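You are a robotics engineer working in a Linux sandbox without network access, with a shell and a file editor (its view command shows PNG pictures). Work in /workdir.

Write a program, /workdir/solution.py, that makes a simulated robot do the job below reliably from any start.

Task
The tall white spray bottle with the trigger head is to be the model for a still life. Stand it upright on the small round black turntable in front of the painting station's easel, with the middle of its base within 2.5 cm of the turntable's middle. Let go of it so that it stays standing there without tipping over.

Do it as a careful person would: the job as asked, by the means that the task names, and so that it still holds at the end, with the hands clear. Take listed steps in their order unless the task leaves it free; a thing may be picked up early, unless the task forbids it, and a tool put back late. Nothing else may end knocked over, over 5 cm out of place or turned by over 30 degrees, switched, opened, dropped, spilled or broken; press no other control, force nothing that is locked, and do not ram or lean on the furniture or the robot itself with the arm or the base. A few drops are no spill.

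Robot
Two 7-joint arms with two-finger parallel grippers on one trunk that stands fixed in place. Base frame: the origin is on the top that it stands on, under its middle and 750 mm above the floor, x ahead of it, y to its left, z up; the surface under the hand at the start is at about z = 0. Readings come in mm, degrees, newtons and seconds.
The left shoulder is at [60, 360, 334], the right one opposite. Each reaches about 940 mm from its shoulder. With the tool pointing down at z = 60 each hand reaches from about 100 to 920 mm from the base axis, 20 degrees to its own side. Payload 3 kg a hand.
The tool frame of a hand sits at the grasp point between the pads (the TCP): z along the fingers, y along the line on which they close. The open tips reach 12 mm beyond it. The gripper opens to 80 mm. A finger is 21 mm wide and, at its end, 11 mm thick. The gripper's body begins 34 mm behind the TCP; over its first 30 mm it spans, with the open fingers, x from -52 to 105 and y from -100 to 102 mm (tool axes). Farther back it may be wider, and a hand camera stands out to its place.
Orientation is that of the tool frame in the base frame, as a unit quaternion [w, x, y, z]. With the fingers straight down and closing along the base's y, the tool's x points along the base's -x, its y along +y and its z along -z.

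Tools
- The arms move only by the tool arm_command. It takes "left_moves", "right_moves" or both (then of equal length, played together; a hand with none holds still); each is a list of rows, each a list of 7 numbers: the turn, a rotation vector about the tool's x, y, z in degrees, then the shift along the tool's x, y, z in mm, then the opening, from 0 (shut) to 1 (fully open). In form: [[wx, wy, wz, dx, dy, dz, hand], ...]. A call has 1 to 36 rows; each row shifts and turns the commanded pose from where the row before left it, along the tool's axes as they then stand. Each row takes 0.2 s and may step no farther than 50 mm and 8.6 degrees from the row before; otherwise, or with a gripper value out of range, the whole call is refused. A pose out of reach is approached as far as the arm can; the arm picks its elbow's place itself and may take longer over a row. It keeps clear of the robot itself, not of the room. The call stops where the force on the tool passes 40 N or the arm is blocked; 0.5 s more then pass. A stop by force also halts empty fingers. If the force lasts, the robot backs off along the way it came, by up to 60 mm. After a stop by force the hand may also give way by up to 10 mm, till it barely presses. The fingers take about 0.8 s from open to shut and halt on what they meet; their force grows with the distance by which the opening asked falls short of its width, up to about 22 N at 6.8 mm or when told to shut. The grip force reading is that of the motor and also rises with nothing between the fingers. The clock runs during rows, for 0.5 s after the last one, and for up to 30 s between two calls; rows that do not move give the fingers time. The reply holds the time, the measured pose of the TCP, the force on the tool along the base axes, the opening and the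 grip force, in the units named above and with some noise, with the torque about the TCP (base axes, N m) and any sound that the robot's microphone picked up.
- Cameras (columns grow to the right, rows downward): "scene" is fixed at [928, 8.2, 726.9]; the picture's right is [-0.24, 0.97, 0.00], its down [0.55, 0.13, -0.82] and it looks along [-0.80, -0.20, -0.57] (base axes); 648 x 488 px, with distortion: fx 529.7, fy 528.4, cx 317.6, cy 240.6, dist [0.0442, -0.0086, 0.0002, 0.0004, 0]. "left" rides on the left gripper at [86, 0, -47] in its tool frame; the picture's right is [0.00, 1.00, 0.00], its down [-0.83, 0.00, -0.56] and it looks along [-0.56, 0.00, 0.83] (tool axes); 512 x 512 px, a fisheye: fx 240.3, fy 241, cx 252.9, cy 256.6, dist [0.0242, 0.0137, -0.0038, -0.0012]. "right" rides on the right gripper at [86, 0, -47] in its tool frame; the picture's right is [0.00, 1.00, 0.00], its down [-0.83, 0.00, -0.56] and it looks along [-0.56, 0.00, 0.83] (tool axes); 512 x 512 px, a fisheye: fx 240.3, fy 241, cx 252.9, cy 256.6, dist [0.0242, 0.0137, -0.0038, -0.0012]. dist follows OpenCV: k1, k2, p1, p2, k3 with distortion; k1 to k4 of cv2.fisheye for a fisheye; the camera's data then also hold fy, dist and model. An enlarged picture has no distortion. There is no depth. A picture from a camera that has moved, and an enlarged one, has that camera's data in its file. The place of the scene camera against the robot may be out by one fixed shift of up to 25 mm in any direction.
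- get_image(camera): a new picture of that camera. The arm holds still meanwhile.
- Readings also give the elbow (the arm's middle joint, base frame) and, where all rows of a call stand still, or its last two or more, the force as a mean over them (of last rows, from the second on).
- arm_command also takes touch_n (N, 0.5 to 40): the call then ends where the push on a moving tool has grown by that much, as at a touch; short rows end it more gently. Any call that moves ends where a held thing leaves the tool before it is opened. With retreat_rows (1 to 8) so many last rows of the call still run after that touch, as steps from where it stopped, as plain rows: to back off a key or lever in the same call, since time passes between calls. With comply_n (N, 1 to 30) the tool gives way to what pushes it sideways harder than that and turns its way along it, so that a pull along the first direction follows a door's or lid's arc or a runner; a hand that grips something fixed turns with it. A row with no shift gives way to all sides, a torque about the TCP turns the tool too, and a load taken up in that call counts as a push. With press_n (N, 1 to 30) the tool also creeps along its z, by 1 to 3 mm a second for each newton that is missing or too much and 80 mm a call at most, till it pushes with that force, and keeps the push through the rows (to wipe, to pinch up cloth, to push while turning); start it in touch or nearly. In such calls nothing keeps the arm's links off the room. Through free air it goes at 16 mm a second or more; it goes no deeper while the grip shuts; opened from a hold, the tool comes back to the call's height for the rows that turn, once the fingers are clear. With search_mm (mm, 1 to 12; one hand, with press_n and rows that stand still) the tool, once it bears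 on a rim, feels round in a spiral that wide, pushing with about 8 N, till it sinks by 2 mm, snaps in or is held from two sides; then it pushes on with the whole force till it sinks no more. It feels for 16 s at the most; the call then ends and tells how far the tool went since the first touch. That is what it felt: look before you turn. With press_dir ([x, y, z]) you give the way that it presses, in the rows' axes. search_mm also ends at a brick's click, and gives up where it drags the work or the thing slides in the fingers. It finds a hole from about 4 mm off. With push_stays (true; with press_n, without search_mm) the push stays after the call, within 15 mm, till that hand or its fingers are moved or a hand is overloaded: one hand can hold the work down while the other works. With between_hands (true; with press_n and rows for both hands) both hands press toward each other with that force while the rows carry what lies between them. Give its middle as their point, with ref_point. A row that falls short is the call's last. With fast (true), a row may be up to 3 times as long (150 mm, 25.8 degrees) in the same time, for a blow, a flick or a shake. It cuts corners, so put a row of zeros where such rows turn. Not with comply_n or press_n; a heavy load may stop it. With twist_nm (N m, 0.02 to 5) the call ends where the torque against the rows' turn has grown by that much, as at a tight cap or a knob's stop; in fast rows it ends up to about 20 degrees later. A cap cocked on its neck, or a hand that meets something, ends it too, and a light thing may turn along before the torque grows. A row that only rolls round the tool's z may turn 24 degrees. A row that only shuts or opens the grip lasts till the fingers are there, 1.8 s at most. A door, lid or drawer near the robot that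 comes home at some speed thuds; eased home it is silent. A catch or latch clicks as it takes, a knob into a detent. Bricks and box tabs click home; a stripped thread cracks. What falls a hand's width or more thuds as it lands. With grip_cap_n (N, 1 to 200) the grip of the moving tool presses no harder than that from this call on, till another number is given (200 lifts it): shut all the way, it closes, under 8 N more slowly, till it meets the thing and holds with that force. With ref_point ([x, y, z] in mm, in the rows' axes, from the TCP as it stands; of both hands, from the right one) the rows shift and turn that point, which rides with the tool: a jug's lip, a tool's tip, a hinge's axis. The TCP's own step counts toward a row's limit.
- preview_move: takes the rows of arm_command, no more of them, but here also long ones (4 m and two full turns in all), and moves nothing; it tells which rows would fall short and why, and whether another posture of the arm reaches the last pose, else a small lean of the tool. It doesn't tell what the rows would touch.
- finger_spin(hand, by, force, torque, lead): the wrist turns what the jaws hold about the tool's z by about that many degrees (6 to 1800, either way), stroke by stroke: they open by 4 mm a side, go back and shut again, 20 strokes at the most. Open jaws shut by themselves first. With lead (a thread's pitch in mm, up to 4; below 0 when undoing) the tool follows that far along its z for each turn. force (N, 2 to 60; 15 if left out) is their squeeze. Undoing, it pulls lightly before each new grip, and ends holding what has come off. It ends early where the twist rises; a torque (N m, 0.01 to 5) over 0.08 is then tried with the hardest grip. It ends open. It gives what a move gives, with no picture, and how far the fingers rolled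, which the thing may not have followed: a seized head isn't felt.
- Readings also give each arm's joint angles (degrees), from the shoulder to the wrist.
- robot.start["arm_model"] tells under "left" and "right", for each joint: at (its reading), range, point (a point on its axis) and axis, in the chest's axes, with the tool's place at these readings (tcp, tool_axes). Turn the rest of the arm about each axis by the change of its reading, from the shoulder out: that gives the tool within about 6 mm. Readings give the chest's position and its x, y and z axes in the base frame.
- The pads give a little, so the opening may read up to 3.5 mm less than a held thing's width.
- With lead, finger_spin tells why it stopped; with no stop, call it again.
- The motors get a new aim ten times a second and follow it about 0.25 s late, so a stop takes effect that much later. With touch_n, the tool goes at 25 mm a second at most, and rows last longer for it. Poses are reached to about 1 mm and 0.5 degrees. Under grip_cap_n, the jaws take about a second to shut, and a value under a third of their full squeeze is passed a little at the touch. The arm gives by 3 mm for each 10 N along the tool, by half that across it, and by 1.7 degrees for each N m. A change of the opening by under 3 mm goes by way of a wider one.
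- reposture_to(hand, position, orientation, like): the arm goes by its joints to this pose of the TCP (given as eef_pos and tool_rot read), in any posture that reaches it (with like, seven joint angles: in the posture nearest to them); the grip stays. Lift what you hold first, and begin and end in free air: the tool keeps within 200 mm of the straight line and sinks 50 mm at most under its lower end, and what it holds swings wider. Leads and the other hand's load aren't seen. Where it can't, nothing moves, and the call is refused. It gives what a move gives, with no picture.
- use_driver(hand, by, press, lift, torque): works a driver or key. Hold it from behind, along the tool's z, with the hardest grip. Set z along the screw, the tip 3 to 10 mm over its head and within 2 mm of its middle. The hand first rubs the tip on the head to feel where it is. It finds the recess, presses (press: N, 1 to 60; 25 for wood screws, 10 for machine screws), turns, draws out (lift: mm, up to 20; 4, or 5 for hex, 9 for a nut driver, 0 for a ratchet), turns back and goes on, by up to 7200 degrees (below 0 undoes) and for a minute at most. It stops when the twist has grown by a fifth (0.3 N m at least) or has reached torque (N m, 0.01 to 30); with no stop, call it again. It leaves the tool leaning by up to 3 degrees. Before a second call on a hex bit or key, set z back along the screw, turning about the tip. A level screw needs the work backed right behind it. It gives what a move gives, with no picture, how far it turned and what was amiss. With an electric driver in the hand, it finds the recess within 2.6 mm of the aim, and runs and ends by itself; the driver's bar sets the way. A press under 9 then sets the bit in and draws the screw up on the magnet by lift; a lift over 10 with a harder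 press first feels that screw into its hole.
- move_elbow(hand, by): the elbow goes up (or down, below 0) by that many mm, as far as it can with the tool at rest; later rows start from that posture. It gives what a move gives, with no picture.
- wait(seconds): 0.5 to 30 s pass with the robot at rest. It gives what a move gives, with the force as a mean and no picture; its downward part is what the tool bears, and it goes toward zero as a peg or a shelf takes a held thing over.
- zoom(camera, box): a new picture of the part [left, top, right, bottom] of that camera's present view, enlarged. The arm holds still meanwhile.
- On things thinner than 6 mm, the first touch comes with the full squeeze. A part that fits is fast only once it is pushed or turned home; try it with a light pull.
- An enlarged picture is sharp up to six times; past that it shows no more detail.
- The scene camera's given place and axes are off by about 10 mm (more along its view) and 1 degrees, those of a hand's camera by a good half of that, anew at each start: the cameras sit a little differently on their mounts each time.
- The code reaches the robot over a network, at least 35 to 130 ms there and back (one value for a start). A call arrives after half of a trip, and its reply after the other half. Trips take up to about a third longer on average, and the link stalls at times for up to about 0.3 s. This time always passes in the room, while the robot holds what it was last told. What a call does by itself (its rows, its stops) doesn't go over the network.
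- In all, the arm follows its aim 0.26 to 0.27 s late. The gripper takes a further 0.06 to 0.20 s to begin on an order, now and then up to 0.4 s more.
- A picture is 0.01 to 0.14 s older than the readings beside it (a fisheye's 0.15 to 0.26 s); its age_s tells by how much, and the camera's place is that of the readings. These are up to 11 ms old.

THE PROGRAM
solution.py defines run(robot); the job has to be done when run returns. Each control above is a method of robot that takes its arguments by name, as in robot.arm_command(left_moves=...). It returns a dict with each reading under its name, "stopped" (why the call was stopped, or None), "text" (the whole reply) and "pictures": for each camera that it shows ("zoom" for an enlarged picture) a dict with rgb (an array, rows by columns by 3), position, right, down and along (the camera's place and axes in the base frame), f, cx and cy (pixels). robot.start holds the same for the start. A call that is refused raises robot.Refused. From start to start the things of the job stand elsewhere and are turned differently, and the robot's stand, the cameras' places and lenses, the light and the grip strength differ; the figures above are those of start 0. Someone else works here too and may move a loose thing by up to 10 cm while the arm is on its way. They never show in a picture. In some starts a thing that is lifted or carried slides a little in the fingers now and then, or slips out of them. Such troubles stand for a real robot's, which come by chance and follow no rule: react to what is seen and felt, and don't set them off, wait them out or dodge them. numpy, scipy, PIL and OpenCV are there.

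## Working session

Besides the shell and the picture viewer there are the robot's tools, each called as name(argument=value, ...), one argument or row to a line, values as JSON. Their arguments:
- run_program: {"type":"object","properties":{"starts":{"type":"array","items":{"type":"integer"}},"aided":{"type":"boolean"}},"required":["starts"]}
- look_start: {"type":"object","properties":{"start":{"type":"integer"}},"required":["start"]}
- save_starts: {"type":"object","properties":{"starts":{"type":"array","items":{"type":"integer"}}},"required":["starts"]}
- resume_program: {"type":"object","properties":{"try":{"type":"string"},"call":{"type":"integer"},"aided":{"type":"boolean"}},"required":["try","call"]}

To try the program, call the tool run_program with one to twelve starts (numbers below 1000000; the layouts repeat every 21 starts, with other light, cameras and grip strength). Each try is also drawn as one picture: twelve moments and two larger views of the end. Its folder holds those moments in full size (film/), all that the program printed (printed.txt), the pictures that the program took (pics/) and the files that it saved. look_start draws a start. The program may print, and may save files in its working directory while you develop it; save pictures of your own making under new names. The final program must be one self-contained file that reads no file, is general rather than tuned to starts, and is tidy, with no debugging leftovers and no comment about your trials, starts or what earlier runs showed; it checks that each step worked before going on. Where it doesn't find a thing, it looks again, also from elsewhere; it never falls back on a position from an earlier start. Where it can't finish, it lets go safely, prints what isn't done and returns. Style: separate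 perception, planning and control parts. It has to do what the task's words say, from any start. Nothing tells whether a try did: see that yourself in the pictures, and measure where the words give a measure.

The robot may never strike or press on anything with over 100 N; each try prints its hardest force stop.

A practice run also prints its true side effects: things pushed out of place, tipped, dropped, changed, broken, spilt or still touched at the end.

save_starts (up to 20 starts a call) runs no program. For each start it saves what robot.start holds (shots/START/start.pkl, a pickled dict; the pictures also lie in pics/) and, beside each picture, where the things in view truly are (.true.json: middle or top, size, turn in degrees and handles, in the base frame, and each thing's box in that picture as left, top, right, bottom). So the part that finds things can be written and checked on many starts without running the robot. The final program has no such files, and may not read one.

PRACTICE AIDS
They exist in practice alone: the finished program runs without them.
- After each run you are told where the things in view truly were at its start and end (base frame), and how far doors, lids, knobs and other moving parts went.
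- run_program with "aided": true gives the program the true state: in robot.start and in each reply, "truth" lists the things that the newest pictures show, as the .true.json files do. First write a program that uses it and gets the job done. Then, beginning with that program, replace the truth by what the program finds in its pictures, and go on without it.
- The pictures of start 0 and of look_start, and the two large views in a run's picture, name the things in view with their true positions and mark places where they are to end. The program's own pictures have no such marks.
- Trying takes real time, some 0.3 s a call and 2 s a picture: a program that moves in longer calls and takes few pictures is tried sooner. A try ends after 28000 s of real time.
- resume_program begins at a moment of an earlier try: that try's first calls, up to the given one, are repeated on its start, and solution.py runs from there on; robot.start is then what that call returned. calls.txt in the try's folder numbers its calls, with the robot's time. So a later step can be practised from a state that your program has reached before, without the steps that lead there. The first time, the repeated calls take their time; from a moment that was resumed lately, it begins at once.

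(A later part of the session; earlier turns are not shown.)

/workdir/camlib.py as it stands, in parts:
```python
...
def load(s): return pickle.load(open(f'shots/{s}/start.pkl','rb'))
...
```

View /workdir/tmp/a.png

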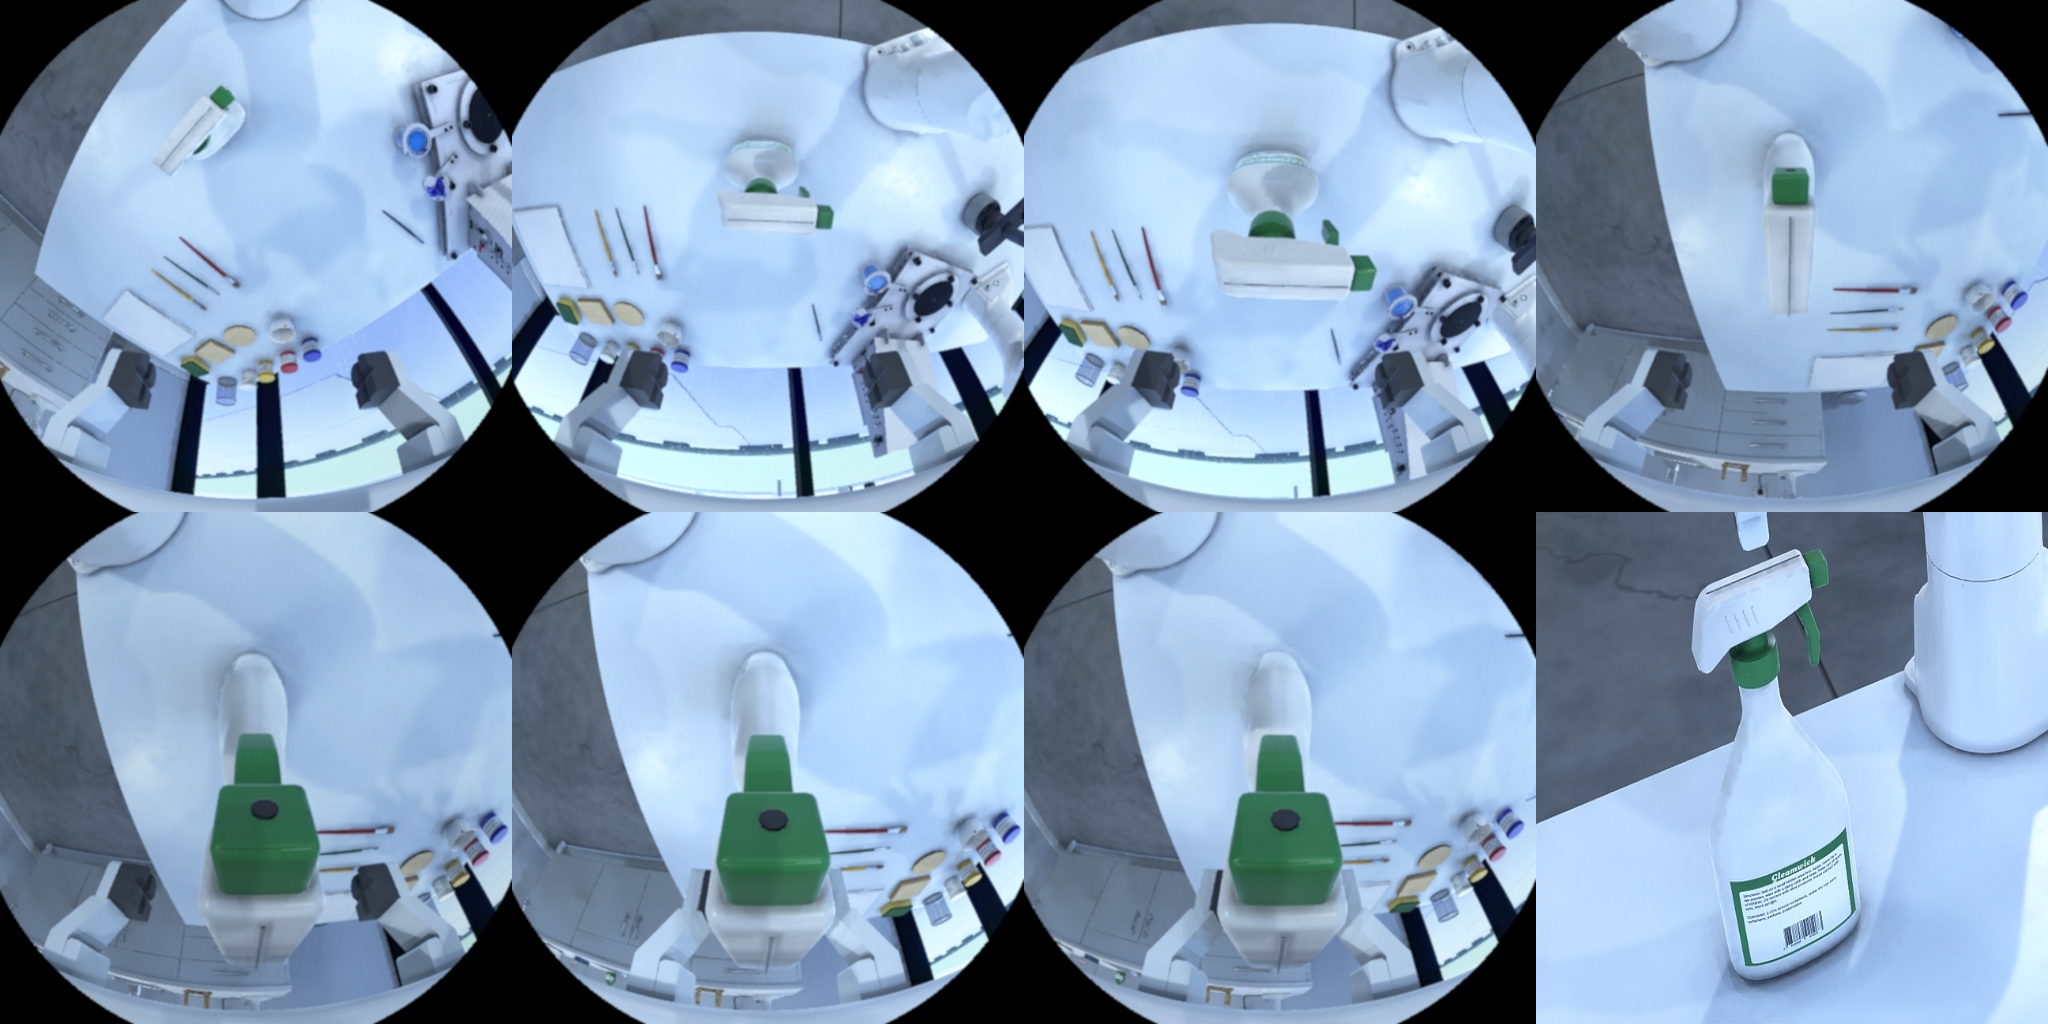

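```bash
cd /workdir; cat > kin0.py <<'E'
import numpy as np
from scipy.spatial.transform import Rotation as Rot
def rotm(a,t):
    K=np.array([[0,-a[2],a[1]],[a[2],0,-a[0]],[-a[1],a[0],0]])
    return np.eye(3)+np.sin(t)*K+(1-np.cos(t))*K@K
class Arm:
    def __init__(s,start,h):
        m=start['arm_model'][h]; c=np.array(start['chest position']); A=np.array(start['chest axes']).T
        s.q0=np.array(m['at']); s.lim=np.array(m['range'])
        s.P=np.array(m['point'])@A.T+c; s.W=np.array(m['axis'])@A.T; s.W/=np.linalg.norm(s.W,axis=1,keepdims=True)
        s.t=A@np.array(m['tcp'])+c; s.R=A@np.array(m['tool_axes']).T
    def fk(s,q):
        R=np.eye(3); t=np.zeros(3); P=[];W=[];T=[]
        for i in range(7):
            P.append(R@s.P[i]+t); W.append(R@s.W[i])
            r=rotm(s.W[i],np.radians(q[i]-s.q0[i]))
            t=R@(s.P[i]-r@s.P[i])+t; R=R@r; T.append((R,t))
        return R@s.t+t,R@s.R,np.array(P),np.array(W),T
    def ik(s,q,p,R,n=5):
        q=np.array(q,float)
        for _ in range(n):
            p0,R0,P,W,_=s.fk(q)
            J=np.vstack([np.cross(W,p0-P).T/1000,W.T])
            e=np.r_[(p-p0)/1000,Rot.from_matrix(R@R0.T).as_rotvec()]
            q+=np.degrees(J.T@np.linalg.solve(J@J.T+1e-6*np.eye(6),e))
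        return q
def pose(r,h):
    w,x,y,z=r[h+'_tool_rot']; return np.array(r[h+'_eef_pos'],float),Rot.from_quat([x,y,z,w]).as_matrix()
E
python3 -c "
from kin0 import *
from camlib import *
np.set_printoptions(precision=1,suppress=True)
st=load(0); a=Arm(st,'right'); log=[st]+[r for r in pickle.load(open('runs/003_start0/log.pkl','rb')) if 'clock' in r]
print(a.fk(np.zeros(7))[:4]); print(Arm(st,'left').fk(np.zeros(7))[:4])
for r0,r1 in zip(log,log[1:]):
    q=np.array(r0['right_joint angles']); p0,R0=pose(r0,'right'); p1,R1=pose(r1,'right')
    rv=Rot.from_matrix(R0.T@R1).as_rotvec()
    for f in np.linspace(0,1,20): q=a.ik(q,p0+f*(p1-p0),R0@Rot.from_rotvec(rv*f).as_matrix())
    print(q,r1['right_joint angles'],a.fk(r1['right_joint angles'])[0]-p1)
"
cat > solution.py <<'E'
import numpy as np, pickle
from scipy.spatial.transform import Rotation as Rot
def pose(r,h):
    w,x,y,z=r[h+'_tool_rot']; return np.array(r[h+'_eef_pos'],float),Rot.from_quat([x,y,z,w]).as_matrix()
def rows_to(p0,R0,p1,R1,op,st=45):
    rv=Rot.from_matrix(R0.T@R1).as_rotvec()
    n=int(max(1,np.ceil(np.linalg.norm(p1-p0)/st),np.ceil(np.degrees(np.linalg.norm(rv))/8)))
    out=[]
    for i in range(n):
        R=R0@Rot.from_rotvec(rv*i/n).as_matrix()
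        out.append(list(np.degrees(rv/n))+list(R.T@(p1-p0)/n)+[op])
    return [[float(v) for v in r] for r in out]
def down(yaw,tilt=0):
    return Rot.from_euler('z',yaw,degrees=True).as_matrix()@np.diag([-1.,1,-1])@Rot.from_euler('y',tilt,degrees=True).as_matrix()
def run(robot):
    r=robot.start; log=[r]
    def go(h,p,R,op=1,only=False,st=45,**k):
        nonlocal r
        p0,R0=pose(r,h); rows=rows_to(p0,R0,np.array(p,float),R,op,st)
        pv=robot.preview_move(**{h+'_moves':rows}); print('PREVIEW',h,p0,p,len(rows),pv['text'])
        if only: return
        r=robot.arm_command(**{h+'_moves':rows},**k); print(r['clock'],r[h+'_eef_pos'],r[h+'_joint angles'],r['stopped']); log.append(r)
    def pic(cam):
        q=robot.get_image(camera=cam); log.append(q)
    for h in ('left','right'):
        p,R=pose(r,h); go(h,[p[0],p[1],520],R)
    go('right',[400,-450,520],down(0,20))
    go('left',[400,200,520],down(0,34)); pic('left'); pic('right')
    go('left',[300,100,500],down(0,50)); pic('left')
    go('left',[250,0,450],down(0,0)); pic('left')
    go('left',[-100,0,450],down(0,0),only=True,st=10)
    go('left',[400,-450,520],down(0,0),only=True,st=15)
    go('left',[250,0,350],down(-90,0)); pic('left'); pic('scene')
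    go('left',[-100,0,350],down(-90,0),only=True,st=10)
    go('left',[250,-150,350],down(-90,0)); pic('left'); pic('scene')
    go('left',[-100,-150,350],down(-90,0),only=True,st=10)
    go('left',[60,-360,350],down(-90,0),only=True,st=10)
    go('left',[400,100,450],down(-90,0)); pic('left'); pic('scene')
    go('left',[400,100,450],down(-170,-20)); pic('left'); pic('scene')
    go('left',[350,100,350],down(-170,0)); pic('left'); pic('scene')
    pickle.dump(log,open('log.pkl','wb'))
E
```

```text
(array([ -27.9, -359.9, 1240.9]), array([[ 1., -0., -0.],
       [ 0.,  1.,  0.],
       [ 0., -0.,  1.]]), array([[  60.1, -360. ,  334. ],
       [  60.1, -360. ,  334. ],
       [  60.2, -360. ,  650. ],
       [ 142.7, -360. ,  650. ],
       [  60.1, -359.9, 1034. ],
       [  60.1, -359.9, 1034. ],
       [ -27.9, -359.9, 1140.9]]), array([[ 0.,  0.,  1.],
       [-0.,  1.,  0.],
       [-0.,  0.,  1.],
       [-0.,  1., -0.],
       [-0.,  0.,  1.],
       [-0.,  1., -0.],
       [-0.,  0.,  1.]]))
(array([ -28.1,  360. , 1240.9]), array([[ 1., -0.,  0.],
       [ 0.,  1.,  0.],
       [-0., -0.,  1.]]), array([[  59.9,  360. ,  334. ],
       [  59.9,  360. ,  334. ],
       [  59.9,  360. ,  650.1],
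       [ 142.4,  360.1,  650. ],
       [  59.9,  360. , 1033.9],
       [  59.9,  360. , 1033.9],
       [ -28.1,  360. , 1140.9]]), array([[ 0.,  0., -1.],
       [-0.,  1.,  0.],
       [-0.,  0., -1.],
       [-0.,  1.,  0.],
       [-0.,  0., -1.],
       [-0.,  1., -0.],
       [-0., -0., -1.]]))
[-12.7 -42.3   8.5 142.1   5.6  79.9  -7.3] [-12.2, -42.2, 8.2, 142.0, 5.3, 79.9, -7.1] [0.2 0.2 0.4]
[ -3.8 -53.   -8.2 152.3  -6.   80.4 -53.1] [-3.4, -53.0, -8.5, 152.2, -6.2, 80.4, -52.9] [0.3 0.  0.3]
[ -4.3 -51.8  -9.  161.9  -7.7  70.1 -51.8] [-5.1, -51.6, -8.3, 161.8, -7.1, 70.0, -52.4] [ 0.4 -0.4  0.3]
[-26.7 -52.6  11.5 162.1   9.4  69.9  22.3] [-26.0, -52.4, 10.8, 162.1, 8.9, 69.8, 22.8] [ 0.2 -0.2  0.2]
[-25.1 -46.4  12.4 170.9  11.1  55.4  22.2] [-25.7, -46.5, 13.0, 170.9, 11.8, 55.5, 21.6] [-0.1 -0.1 -0.1]
[-25.6 -46.5  13.5 171.2  11.7  54.8  22. ] [-25.6, -46.5, 13.4, 171.2, 11.8, 54.8, 21.9] [0.4 0.1 0.5]
[-26.  -49.1  12.6 167.7  10.7  61.6  21.8] [-25.8, -49.0, 12.5, 167.7, 10.6, 61.6, 22.0] [ 0.2  0.5 -0.3]
[-25.4 -46.2  13.1 171.   11.6  55.2  21.7] [-25.3, -46.1, 12.9, 170.9, 11.5, 55.2, 21.8] [ 0.2 -0.   0.2]
[-25.5 -46.5  13.2 171.1  11.5  54.9  22.5] [-25.5, -46.4, 13.2, 171.1, 11.4, 54.8, 22.4] [0.5 0.  0.1]
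[-27.  -53.1   9.6 152.2   7.6  80.6  22.3] [-26.4, -53.0, 9.2, 152.2, 7.3, 80.5, 22.7] [0.4 0.3 0.1]
```

run_program(
  starts=[1],
)

```text
start 1: the program ran to its end; ended at 24 s after 41 calls; force stops 0; side effects: none; picture: runs/004_start1/film.png
truly, at the start (base frame, mm): spray bottle middle [13.0, -149.0, 135.0], turned -90.0 degrees; turntable top [436.0, -82.0, 65.0], turned -90.0 degrees; canvas panel middle [627.0, -129.0, 220.0], turned -105.0 degrees; black selector knob middle [694.0, -239.0, 320.0], turned to 160.0 degrees (shut 0.0, open 280.0); painting station middle [544.0, -158.0, 182.0], turned -105.0 degrees; white jog knob middle [655.0, -225.0, 118.0], turned to -0.0 degrees (shut -90.0, open 90.0); black turntable middle [436.0, -82.0, 63.0], turned to -0.0 degrees (shut 0.0, open 360.0); rinse glass middle [385.0, -274.0, 29.0], turned -105.0 degrees; paint brush middle [577.0, -377.0, 3.0], turned 18.0 degrees
truly, at the end (base frame, mm): spray bottle middle [13.0, -149.0, 135.0], turned -90.0 degrees; turntable top [436.0, -82.0, 65.0], turned -90.0 degrees; black turntable middle [436.0, -82.0, 63.0], turned to -0.0 degrees (shut 0.0, open 360.0); canvas panel middle [627.0, -129.0, 220.0], turned -105.0 degrees; black selector knob middle [694.0, -239.0, 320.0], turned to 160.0 degrees (shut 0.0, open 280.0); spray bottle trigger middle [13.0, -113.0, 225.0], turned to -0.0 degrees (shut 0.0, open 20.0); painting station middle [544.0, -158.0, 182.0], turned -105.0 degrees
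truly, parts that move: black selector knob turns from 0 (shut) to 280 (open) degrees: 160 at the start, 160 to 160 on the way, 160 at the end; white jog knob turns from -90 (shut) to 90 (open) degrees: -0 at the start, -0 to -0 on the way, -0 at the end; black turntable turns from 0 (shut) to 360 (open) degrees: -0 at the start, -0 to -0 on the way, -0 at the end; spray bottle trigger turns from 0 (shut) to 20 (open) degrees: -0 at the start, -0 to -0 on the way, -0 at the end
 every row is in reach
8.5 [299.1, 98.6, 498.7] [28.2, -11.5, 2.3, 109.8, 27.8, 124.2, 37.0] None
PREVIEW left [299.1  98.6 498.7] [250, 0, 450] 7 every row is in reach
10.8 [251.7, 0.8, 452.2] [34.7, -29.9, 21.5, 128.3, 11.1, 80.4, 51.9] None
PREVIEW left [251.7   0.8 452.2] [-100, 0, 450] 36 left hand would fall short: row 23, 24, 25, 26, 27, 28, 29, 30, 31, 32, 33, 34, 35, 36 (row 23: the arm would meet the robot's body; short by 8.0 mm and 0.0 degrees; no clear posture reaches the last pose from here)
PREVIEW left [251.7   0.8 452.2] [400, -450, 520] 32 left hand would fall short: row 18, 19, 20, 21, 22, 23, 24, 25, 26, 27, 28, 29, 30, 31, 32 (row 18: the arm would meet the other arm; short by 9.0 mm and 0.0 degrees; no clear posture reaches the last pose from here)
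PREVIEW left [251.7   0.8 452.2] [250, 0, 350] 12 every row is in reach
14.3 [252.3, 0.1, 348.5] [51.4, -25.7, 9.5, 142.1, 4.9, 63.1, -32.6] None
PREVIEW left [2.523e+02 1.000e-01 3.485e+02] [-100, 0, 350] 36 left hand would fall short: row 20, 21, 22, 23, 24, 25, 26, 27, 28, 29, 30, 31, 32, 33, 34, 35, 36 (row 20: the arm would meet the robot's body; short by 4.0 mm and 0.0 degrees; no clear posture reaches the last pose from here)
PREVIEW left [2.523e+02 1.000e-01 3.485e+02] [250, -150, 350] 4 every row is in reach
16.2 [250.3, -149.2, 352.4] [52.3, -1.5, 17.1, 117.1, 0.3, 64.5, -20.8] None
PREVIEW left [ 250.3 -149.2  352.4] [-100, -150, 350] 36 left hand would fall short: row 21, 22, 23, 24, 25, 26, 27, 28, 29, 30, 31, 32, 33, 34, 35, 36 (row 21: the arm would meet the robot's body; short by 6.0 mm and 0.0 degrees; no clear posture reaches the last pose from here; it does with the tool turned by [11.0, 11.0, 0.0] degrees about the base axes)
PREVIEW left [ 250.3 -149.2  352.4] [60, -360, 350] 29 left hand would fall short: row 7, 8, 9, 10, 11, 12, 13, 14, 15, 16, 17, 18, 19, 20, 21, 22, 23, 24, 25, 26, 27, 28, 29 (row 7: the arm would meet the other arm; short by 10.0 mm and 0.0 degrees; no clear posture reaches the last pose from here)
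PREVIEW left [ 250.3 -149.2  352.4] [400, 100, 450] 7 every row is in reach
19.0 [398.8, 99.0, 450.8] [42.2, -24.2, -3.9, 126.0, -1.5, 77.9, -50.8] None
PREVIEW left [398.8  99.  450.8] [400, 100, 450] 11 every row is in reach
22.2 [399.3, 102.0, 446.6] [54.6, -16.0, -20.8, 116.6, 8.5, 92.6, -135.5] None
PREVIEW left [399.3 102.  446.6] [350, 100, 350] 3 every row is in reach
23.9 [348.3, 98.8, 352.0] [54.6, -29.6, -11.1, 144.6, -6.5, 64.5, -122.0] None
```

```bash
cd /workdir; ls runs/004_start1/pics/*.png; python3 -c "
from camlib import *
log=pickle.load(open('runs/004_start1/log.pkl','rb'))
ims=[p['rgb'] for r in log[1:] for c,p in r['pictures'].items() if c!='scene']
print(len(ims))
Image.fromarray(np.vstack([np.hstack(ims[:4]),np.hstack(ims[4:7]+ims[8:9])])).save('tmp/a.png')
"
```

```text
runs/004_start1/pics/000_left.png
runs/004_start1/pics/000_right.png
runs/004_start1/pics/000_scene.png
runs/004_start1/pics/010_left.png
runs/004_start1/pics/011_right.png
runs/004_start1/pics/014_left.png
runs/004_start1/pics/017_left.png
runs/004_start1/pics/023_left.png
runs/004_start1/pics/024_scene.png
runs/004_start1/pics/028_left.png
runs/004_start1/pics/029_scene.png
runs/004_start1/pics/034_left.png
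runs/004_start1/pics/035_scene.png
runs/004_start1/pics/038_left.png
runs/004_start1/pics/039_scene.png
runs/004_start1/pics/042_left.png
runs/004_start1/pics/043_scene.png
9
```

View /workdir/tmp/a.png

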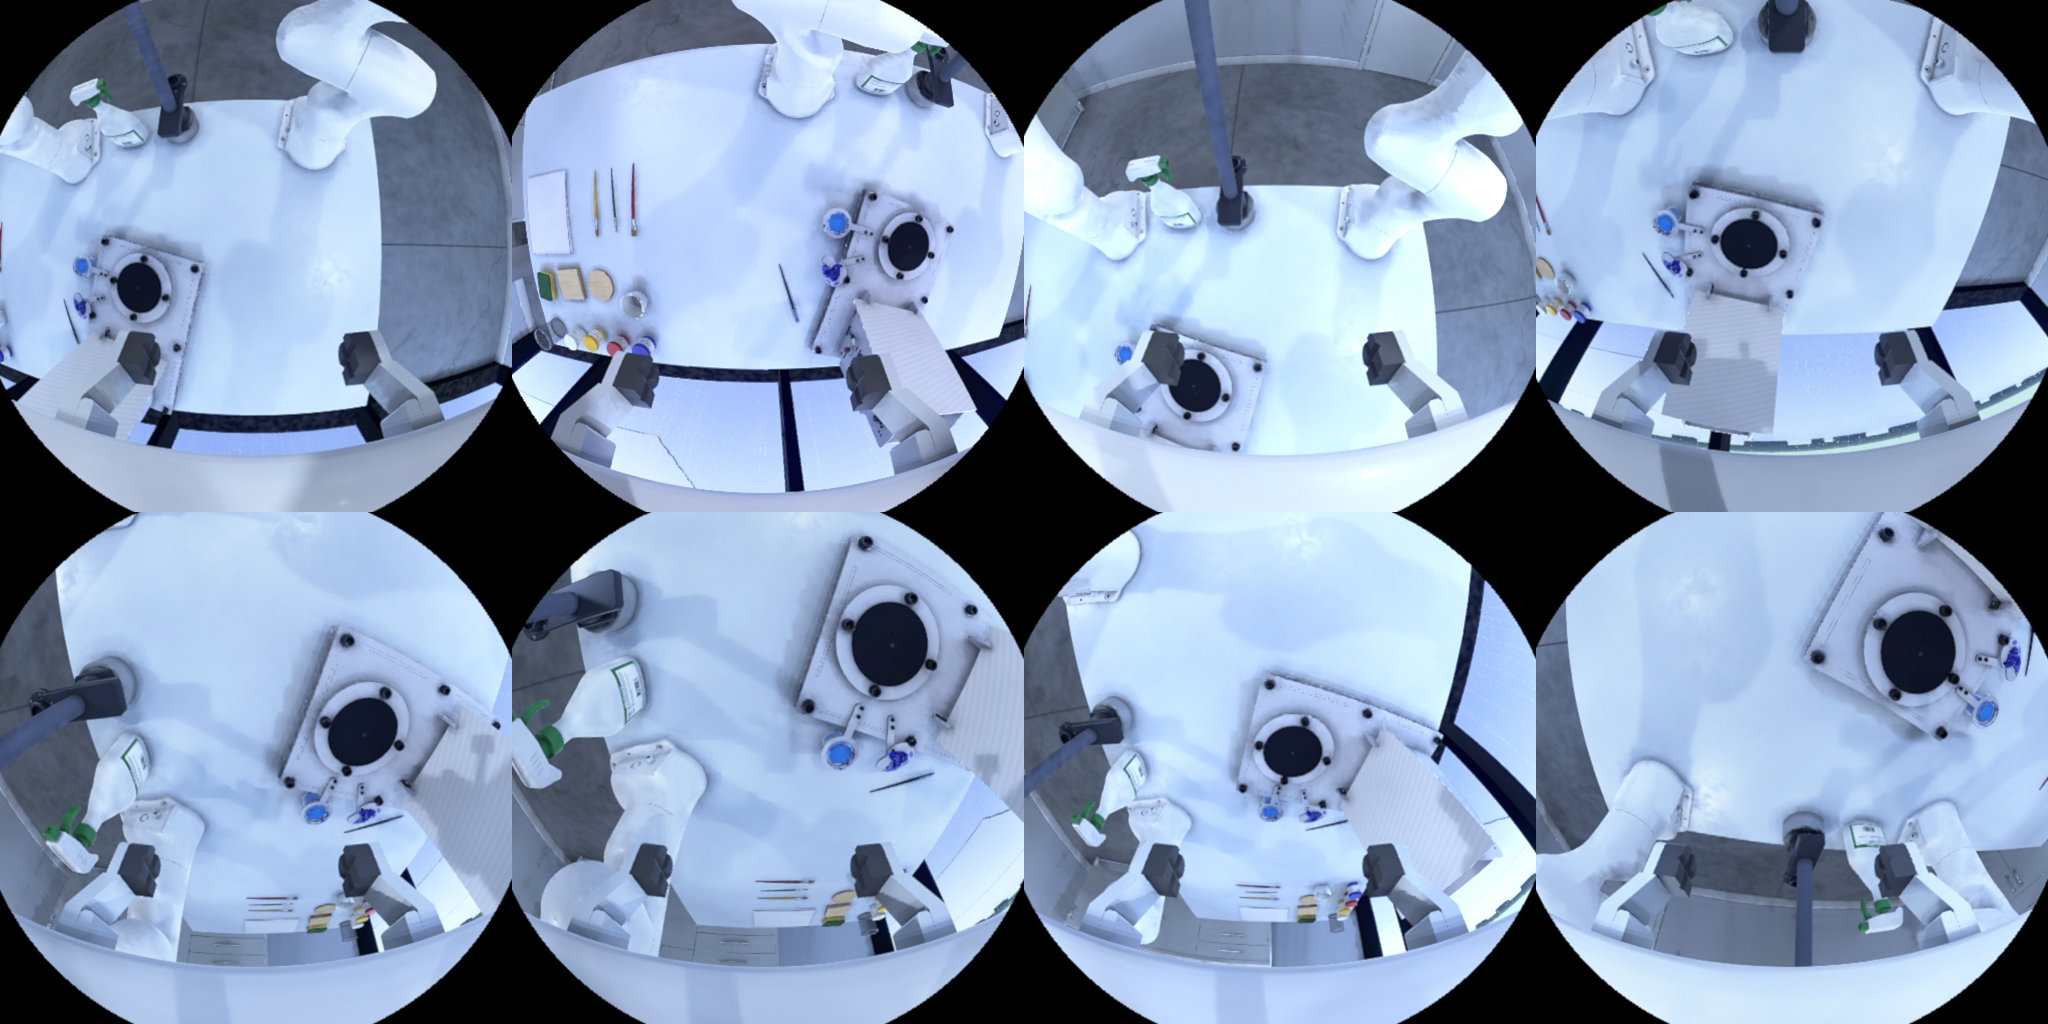

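```bash
cd /workdir; cat > probe_common.py <<'E'
import numpy as np, pickle
from scipy.spatial.transform import Rotation as Rot
def pose(r,h):
    w,x,y,z=r[h+'_tool_rot']; return np.array(r[h+'_eef_pos'],float),Rot.from_quat([x,y,z,w]).as_matrix()
def rows_to(p0,R0,p1,R1,op,st=45):
    rv=Rot.from_matrix(R0.T@R1).as_rotvec()
    n=int(max(1,np.ceil(np.linalg.norm(p1-p0)/st),np.ceil(np.degrees(np.linalg.norm(rv))/8)))
    out=[]
    for i in range(n):
        R=R0@Rot.from_rotvec(rv*i/n).as_matrix()
        out.append(list(np.degrees(rv/n))+list(R.T@(p1-p0)/n)+[op])
    return [[float(v) for v in r] for r in out]
def down(yaw,tilt=0):
    return Rot.from_euler('z',yaw,degrees=True).as_matrix()@np.diag([-1.,1,-1])@Rot.from_euler('y',tilt,degrees=True).as_matrix()
class P:
    def __init__(s,robot): s.robot=robot; s.r=robot.start; s.log=[s.r]
    def go(s,h,p,R,op=1,only=False,st=45,**k):
        p0,R0=pose(s.r,h); rows=rows_to(p0,R0,np.array(p,float),R,op,st)
        pv=s.robot.preview_move(**{h+'_moves':rows})
        if only or 'every row' not in pv['text']: print('PREVIEW',h,p0,p,len(rows),pv['text']); return False
        s.r=s.robot.arm_command(**{h+'_moves':rows+[[0]*6+[op]]*2},**k); r=s.r; print(r['clock'],r[h+'_eef_pos'],r[h+'_joint angles'],r['stopped']); s.log.append(r); return True
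    def pic(s,cam,box=None):
        q=s.robot.get_image(camera=cam) if box is None else s.robot.zoom(camera=cam,box=box)
        q['state']=s.r; q['cam']=cam; s.log.append(q)
    def aim(s,h,target,dist,yaw,tilt,zoom=110):
        R=down(yaw,tilt); al=R@np.array([-.563,0,.827]); c=np.array(target,float)-dist*al
        if s.go(h,c-R@np.array([86,0,-47.]),R):
            s.pic(h)
            if zoom: s.pic(h,[253-zoom,256-zoom,253+zoom,256+zoom])
    def save(s): pickle.dump(s.log,open('log.pkl','wb'))
E
cat probe_common.py - > solution.py <<'E'
def run(robot):
    s=P(robot)
    for h in ('left','right'):
        p,R=pose(s.r,h); s.go(h,[p[0],p[1],520],R)
    s.go('left',[350,450,550],down(0))
    s.go('right',[400,-150,520],down(0,20))
    T=[225,109,65]
    s.aim('right',T,330,30,34,70)
    s.aim('right',T,330,30,0,70)
    s.aim('right',T,330,90,0,70)
    s.aim('right',T,330,120,10,70)
    s.aim('right',[300,120,65],480,120,-10,130)
    s.aim('right',[300,120,65],480,60,0,130)
    s.go('right',[450,-250,520],down(0,20))
    B=[332,-429,230]
    s.aim('right',B,220,45,34,70)
    s.aim('right',B,220,45,70,70)
    s.aim('right',B,200,45,110,70)
    s.aim('right',[332,-429,135],330,45,115,120)
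    s.aim('right',B,250,45,70,70)
    s.aim('right',B,250,0,70,70)
    s.aim('right',B,220,-45,70,70)
    s.aim('right',[332,-429,135],350,-45,100,120)
    s.aim('right',B,250,-45,34,70)
    s.aim('right',B,250,45,20,70)
    s.aim('right',[332,-429,135],380,45,0,120)
    s.aim('right',B,250,135,10,70)
    s.save()
E
```

```text
(no output)
```

run_program(
  starts=[0],
  aided=true,
)

```text
start 0: the program ran to its end; ended at 54 s after 79 calls; force stops 0; side effects: none; picture: runs/005_start0/film.png
truly, at the start (base frame, mm): spray bottle middle [332.0, -429.0, 135.0], turned -45.0 degrees; turntable top [225.0, 109.0, 65.0], turned -45.0 degrees; spray bottle trigger middle [306.0, -404.0, 225.0], turned to -0.0 degrees (shut 0.0, open 20.0); black selector knob middle [518.0, 181.0, 320.0], turned to 160.0 degrees (shut 0.0, open 280.0); mode switch middle [495.0, 165.0, 162.0], turned to 22.0 degrees (shut -22.0, open 22.0); canvas panel middle [393.0, 211.0, 220.0], turned -60.0 degrees; white jog knob middle [481.0, 163.0, 118.0], turned to -0.0 degrees (shut -90.0, open 90.0); red start button middle [511.0, 172.0, 111.0], slid to -0.0 (shut 0.0, open 3.0); motor power switch middle [482.0, 165.0, 97.0], slid to 5.0 (shut 0.0, open 5.0); painting station middle [354.0, 132.0, 182.0], turned -60.0 degrees; paint brush middle [533.0, 0.0, 3.0], turned 63.0 degrees; rinse glass middle [324.0, -63.0, 29.0], turned -60.0 degrees
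truly, at the end (base frame, mm): spray bottle middle [332.0, -429.0, 135.0], turned -45.0 degrees; turntable top [225.0, 109.0, 65.0], turned -45.0 degrees; spray bottle trigger middle [306.0, -404.0, 225.0], turned to -0.0 degrees (shut 0.0, open 20.0); black selector knob middle [518.0, 181.0, 320.0], turned to 160.0 degrees (shut 0.0, open 280.0); canvas panel middle [393.0, 211.0, 220.0], turned -60.0 degrees
truly, parts that move: spray bottle trigger turns from 0 (shut) to 20 (open) degrees: -0 at the start, -0 to -0 on the way, -0 at the end; black selector knob turns from 0 (shut) to 280 (open) degrees: 160 at the start, 160 to 160 on the way, 160 at the end; mode switch turns from -22 (shut) to 22 (open) degrees: 22 at the start, 22 to 22 on the way, 22 at the end; white jog knob turns from -90 (shut) to 90 (open) degrees: -0 at the start, -0 to -0 on the way, -0 at the end; red start button slides from 0 (shut) to 3 (open) mm: -0 at the start, -0 to -0 on the way, -0 at the end; motor power switch slides from 0 (shut) to 5 (open) mm: 5 at the start, 5 to 5 on the way, 5 at the end; black turntable turns from 0 (shut) to 360 (open) degrees: -0 at the start, -0 to -0 on the way, -0 at the end
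1.5 [481.8, -54.3, 520.7] [39.2, 7.1, 5.8, 81.7, -0.7, 91.2, 45.0] None
3.1 [383.0, -489.9, 518.3] [-18.0, -36.7, -2.6, 125.7, -1.6, 91.0, -20.2] None
6.5 [349.6, 450.6, 549.3] [23.0, -48.4, -22.2, 124.0, -16.7, 101.7, 4.4] None
9.2 [399.9, -150.1, 520.6] [-8.4, -18.5, 28.4, 105.6, 15.5, 109.5, 20.0] None
12.0 [263.7, 130.4, 307.9] [16.8, 24.1, 51.2, 99.5, 2.5, 92.2, 39.8] None
14.2 [138.6, 58.8, 290.6] [22.9, -30.7, 53.9, 143.3, 28.8, 59.2, 26.9] None
17.0 [224.9, 9.4, 291.4] [31.3, -26.4, 33.7, 147.7, 17.5, 56.1, -37.7] None
19.0 [254.7, 58.6, 304.0] [29.6, -11.8, 36.8, 132.6, -1.3, 63.0, -53.9] None
21.5 [420.9, -91.0, 378.0] [21.6, -19.5, 10.3, 132.5, 14.7, 67.1, -94.6] None
24.3 [207.8, -37.5, 414.5] [20.4, -46.7, 34.0, 140.1, 24.1, 82.0, -18.2] None
27.1 [449.2, -250.9, 520.5] [-9.2, -14.4, 18.8, 103.2, 8.0, 110.2, 9.9] None
29.3 [363.2, -398.7, 363.6] [-4.7, -28.8, 10.0, 141.8, -17.3, 92.6, -38.7] None
31.6 [412.5, -347.7, 310.7] [-1.7, 8.0, 21.4, 121.6, -28.6, 117.2, -20.2] None
33.7 [416.8, -344.1, 215.8] [5.2, 43.1, 16.7, 107.5, -35.2, 141.7, -7.9] None
35.5 [494.4, -266.8, 146.8] [15.8, 68.5, 13.5, 71.7, -39.2, 154.6, -14.1] stopped in row 5 (right hand): the arm was blocked; the commanded pose is now the measured one
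37.8 [425.2, -335.3, 335.1] [-2.2, 9.1, 23.3, 116.5, -28.6, 121.7, -21.1] None
40.2 [462.8, -428.5, 336.2] [-13.3, 21.6, 8.5, 96.7, -8.1, 131.5, -4.5] None
42.6 [412.3, -509.8, 312.3] [-26.2, 17.1, -6.0, 107.3, 15.9, 124.6, 12.1] None
PREVIEW right [ 412.3 -509.8  312.3] [ 514.4690957 -611.4690957  202.2619003] 5 right hand would fall short: row 5 (row 5: the arm is stretched; short by 8.0 mm and 1.0 degrees; no clear posture reaches the last pose from here; it does with the tool turned by [-4.0, 4.0, -30.0] degrees about the base axes)
44.9 [362.4, -460.7, 392.8] [-25.3, -21.6, -0.6, 130.5, 10.8, 103.2, 18.5] None
48.5 [335.1, -426.3, 399.5] [-3.4, -42.3, 0.7, 145.7, -14.7, 90.6, -46.5] None
50.2 [240.6, -518.3, 401.8] [-10.5, -66.0, -20.2, 155.1, -18.3, 89.5, -63.7] None
53.8 [351.2, -448.3, 397.2] [23.3, -61.2, -26.9, 153.7, -31.8, 79.6, -122.4] None
```

```bash
cd /workdir; python3 -c "
from camlib import *
log=pickle.load(open('runs/005_start0/log.pkl','rb'))
Z=[r['pictures']['zoom'] for r in log[1:] if 'zoom' in r['pictures']]
print(len(Z),{k:v for k,v in Z[0].items() if k!='rgb'})
ims=[p['rgb'] for p in Z]
Image.fromarray(np.vstack([np.hstack(ims[:3]),np.hstack(ims[3:6])])).save('tmp/a.png')
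Image.fromarray(np.vstack([np.hstack(ims[6:10]),np.hstack(ims[10:14]),np.hstack(ims[14:17]+ims[:1])])).save('tmp/b.png')
"
```

```text
17 {'position': array([225.1, 109.2, 395.6]), 'right': array([-0.4968,  0.8678, -0.0042]), 'down': array([0.8678, 0.4968, 0.0021]), 'along': array([ 0.0039, -0.0025, -1.    ]), 'f': 832.2, 'cx': 255.4, 'cy': 258.0, 'age_s': 0.168}
```

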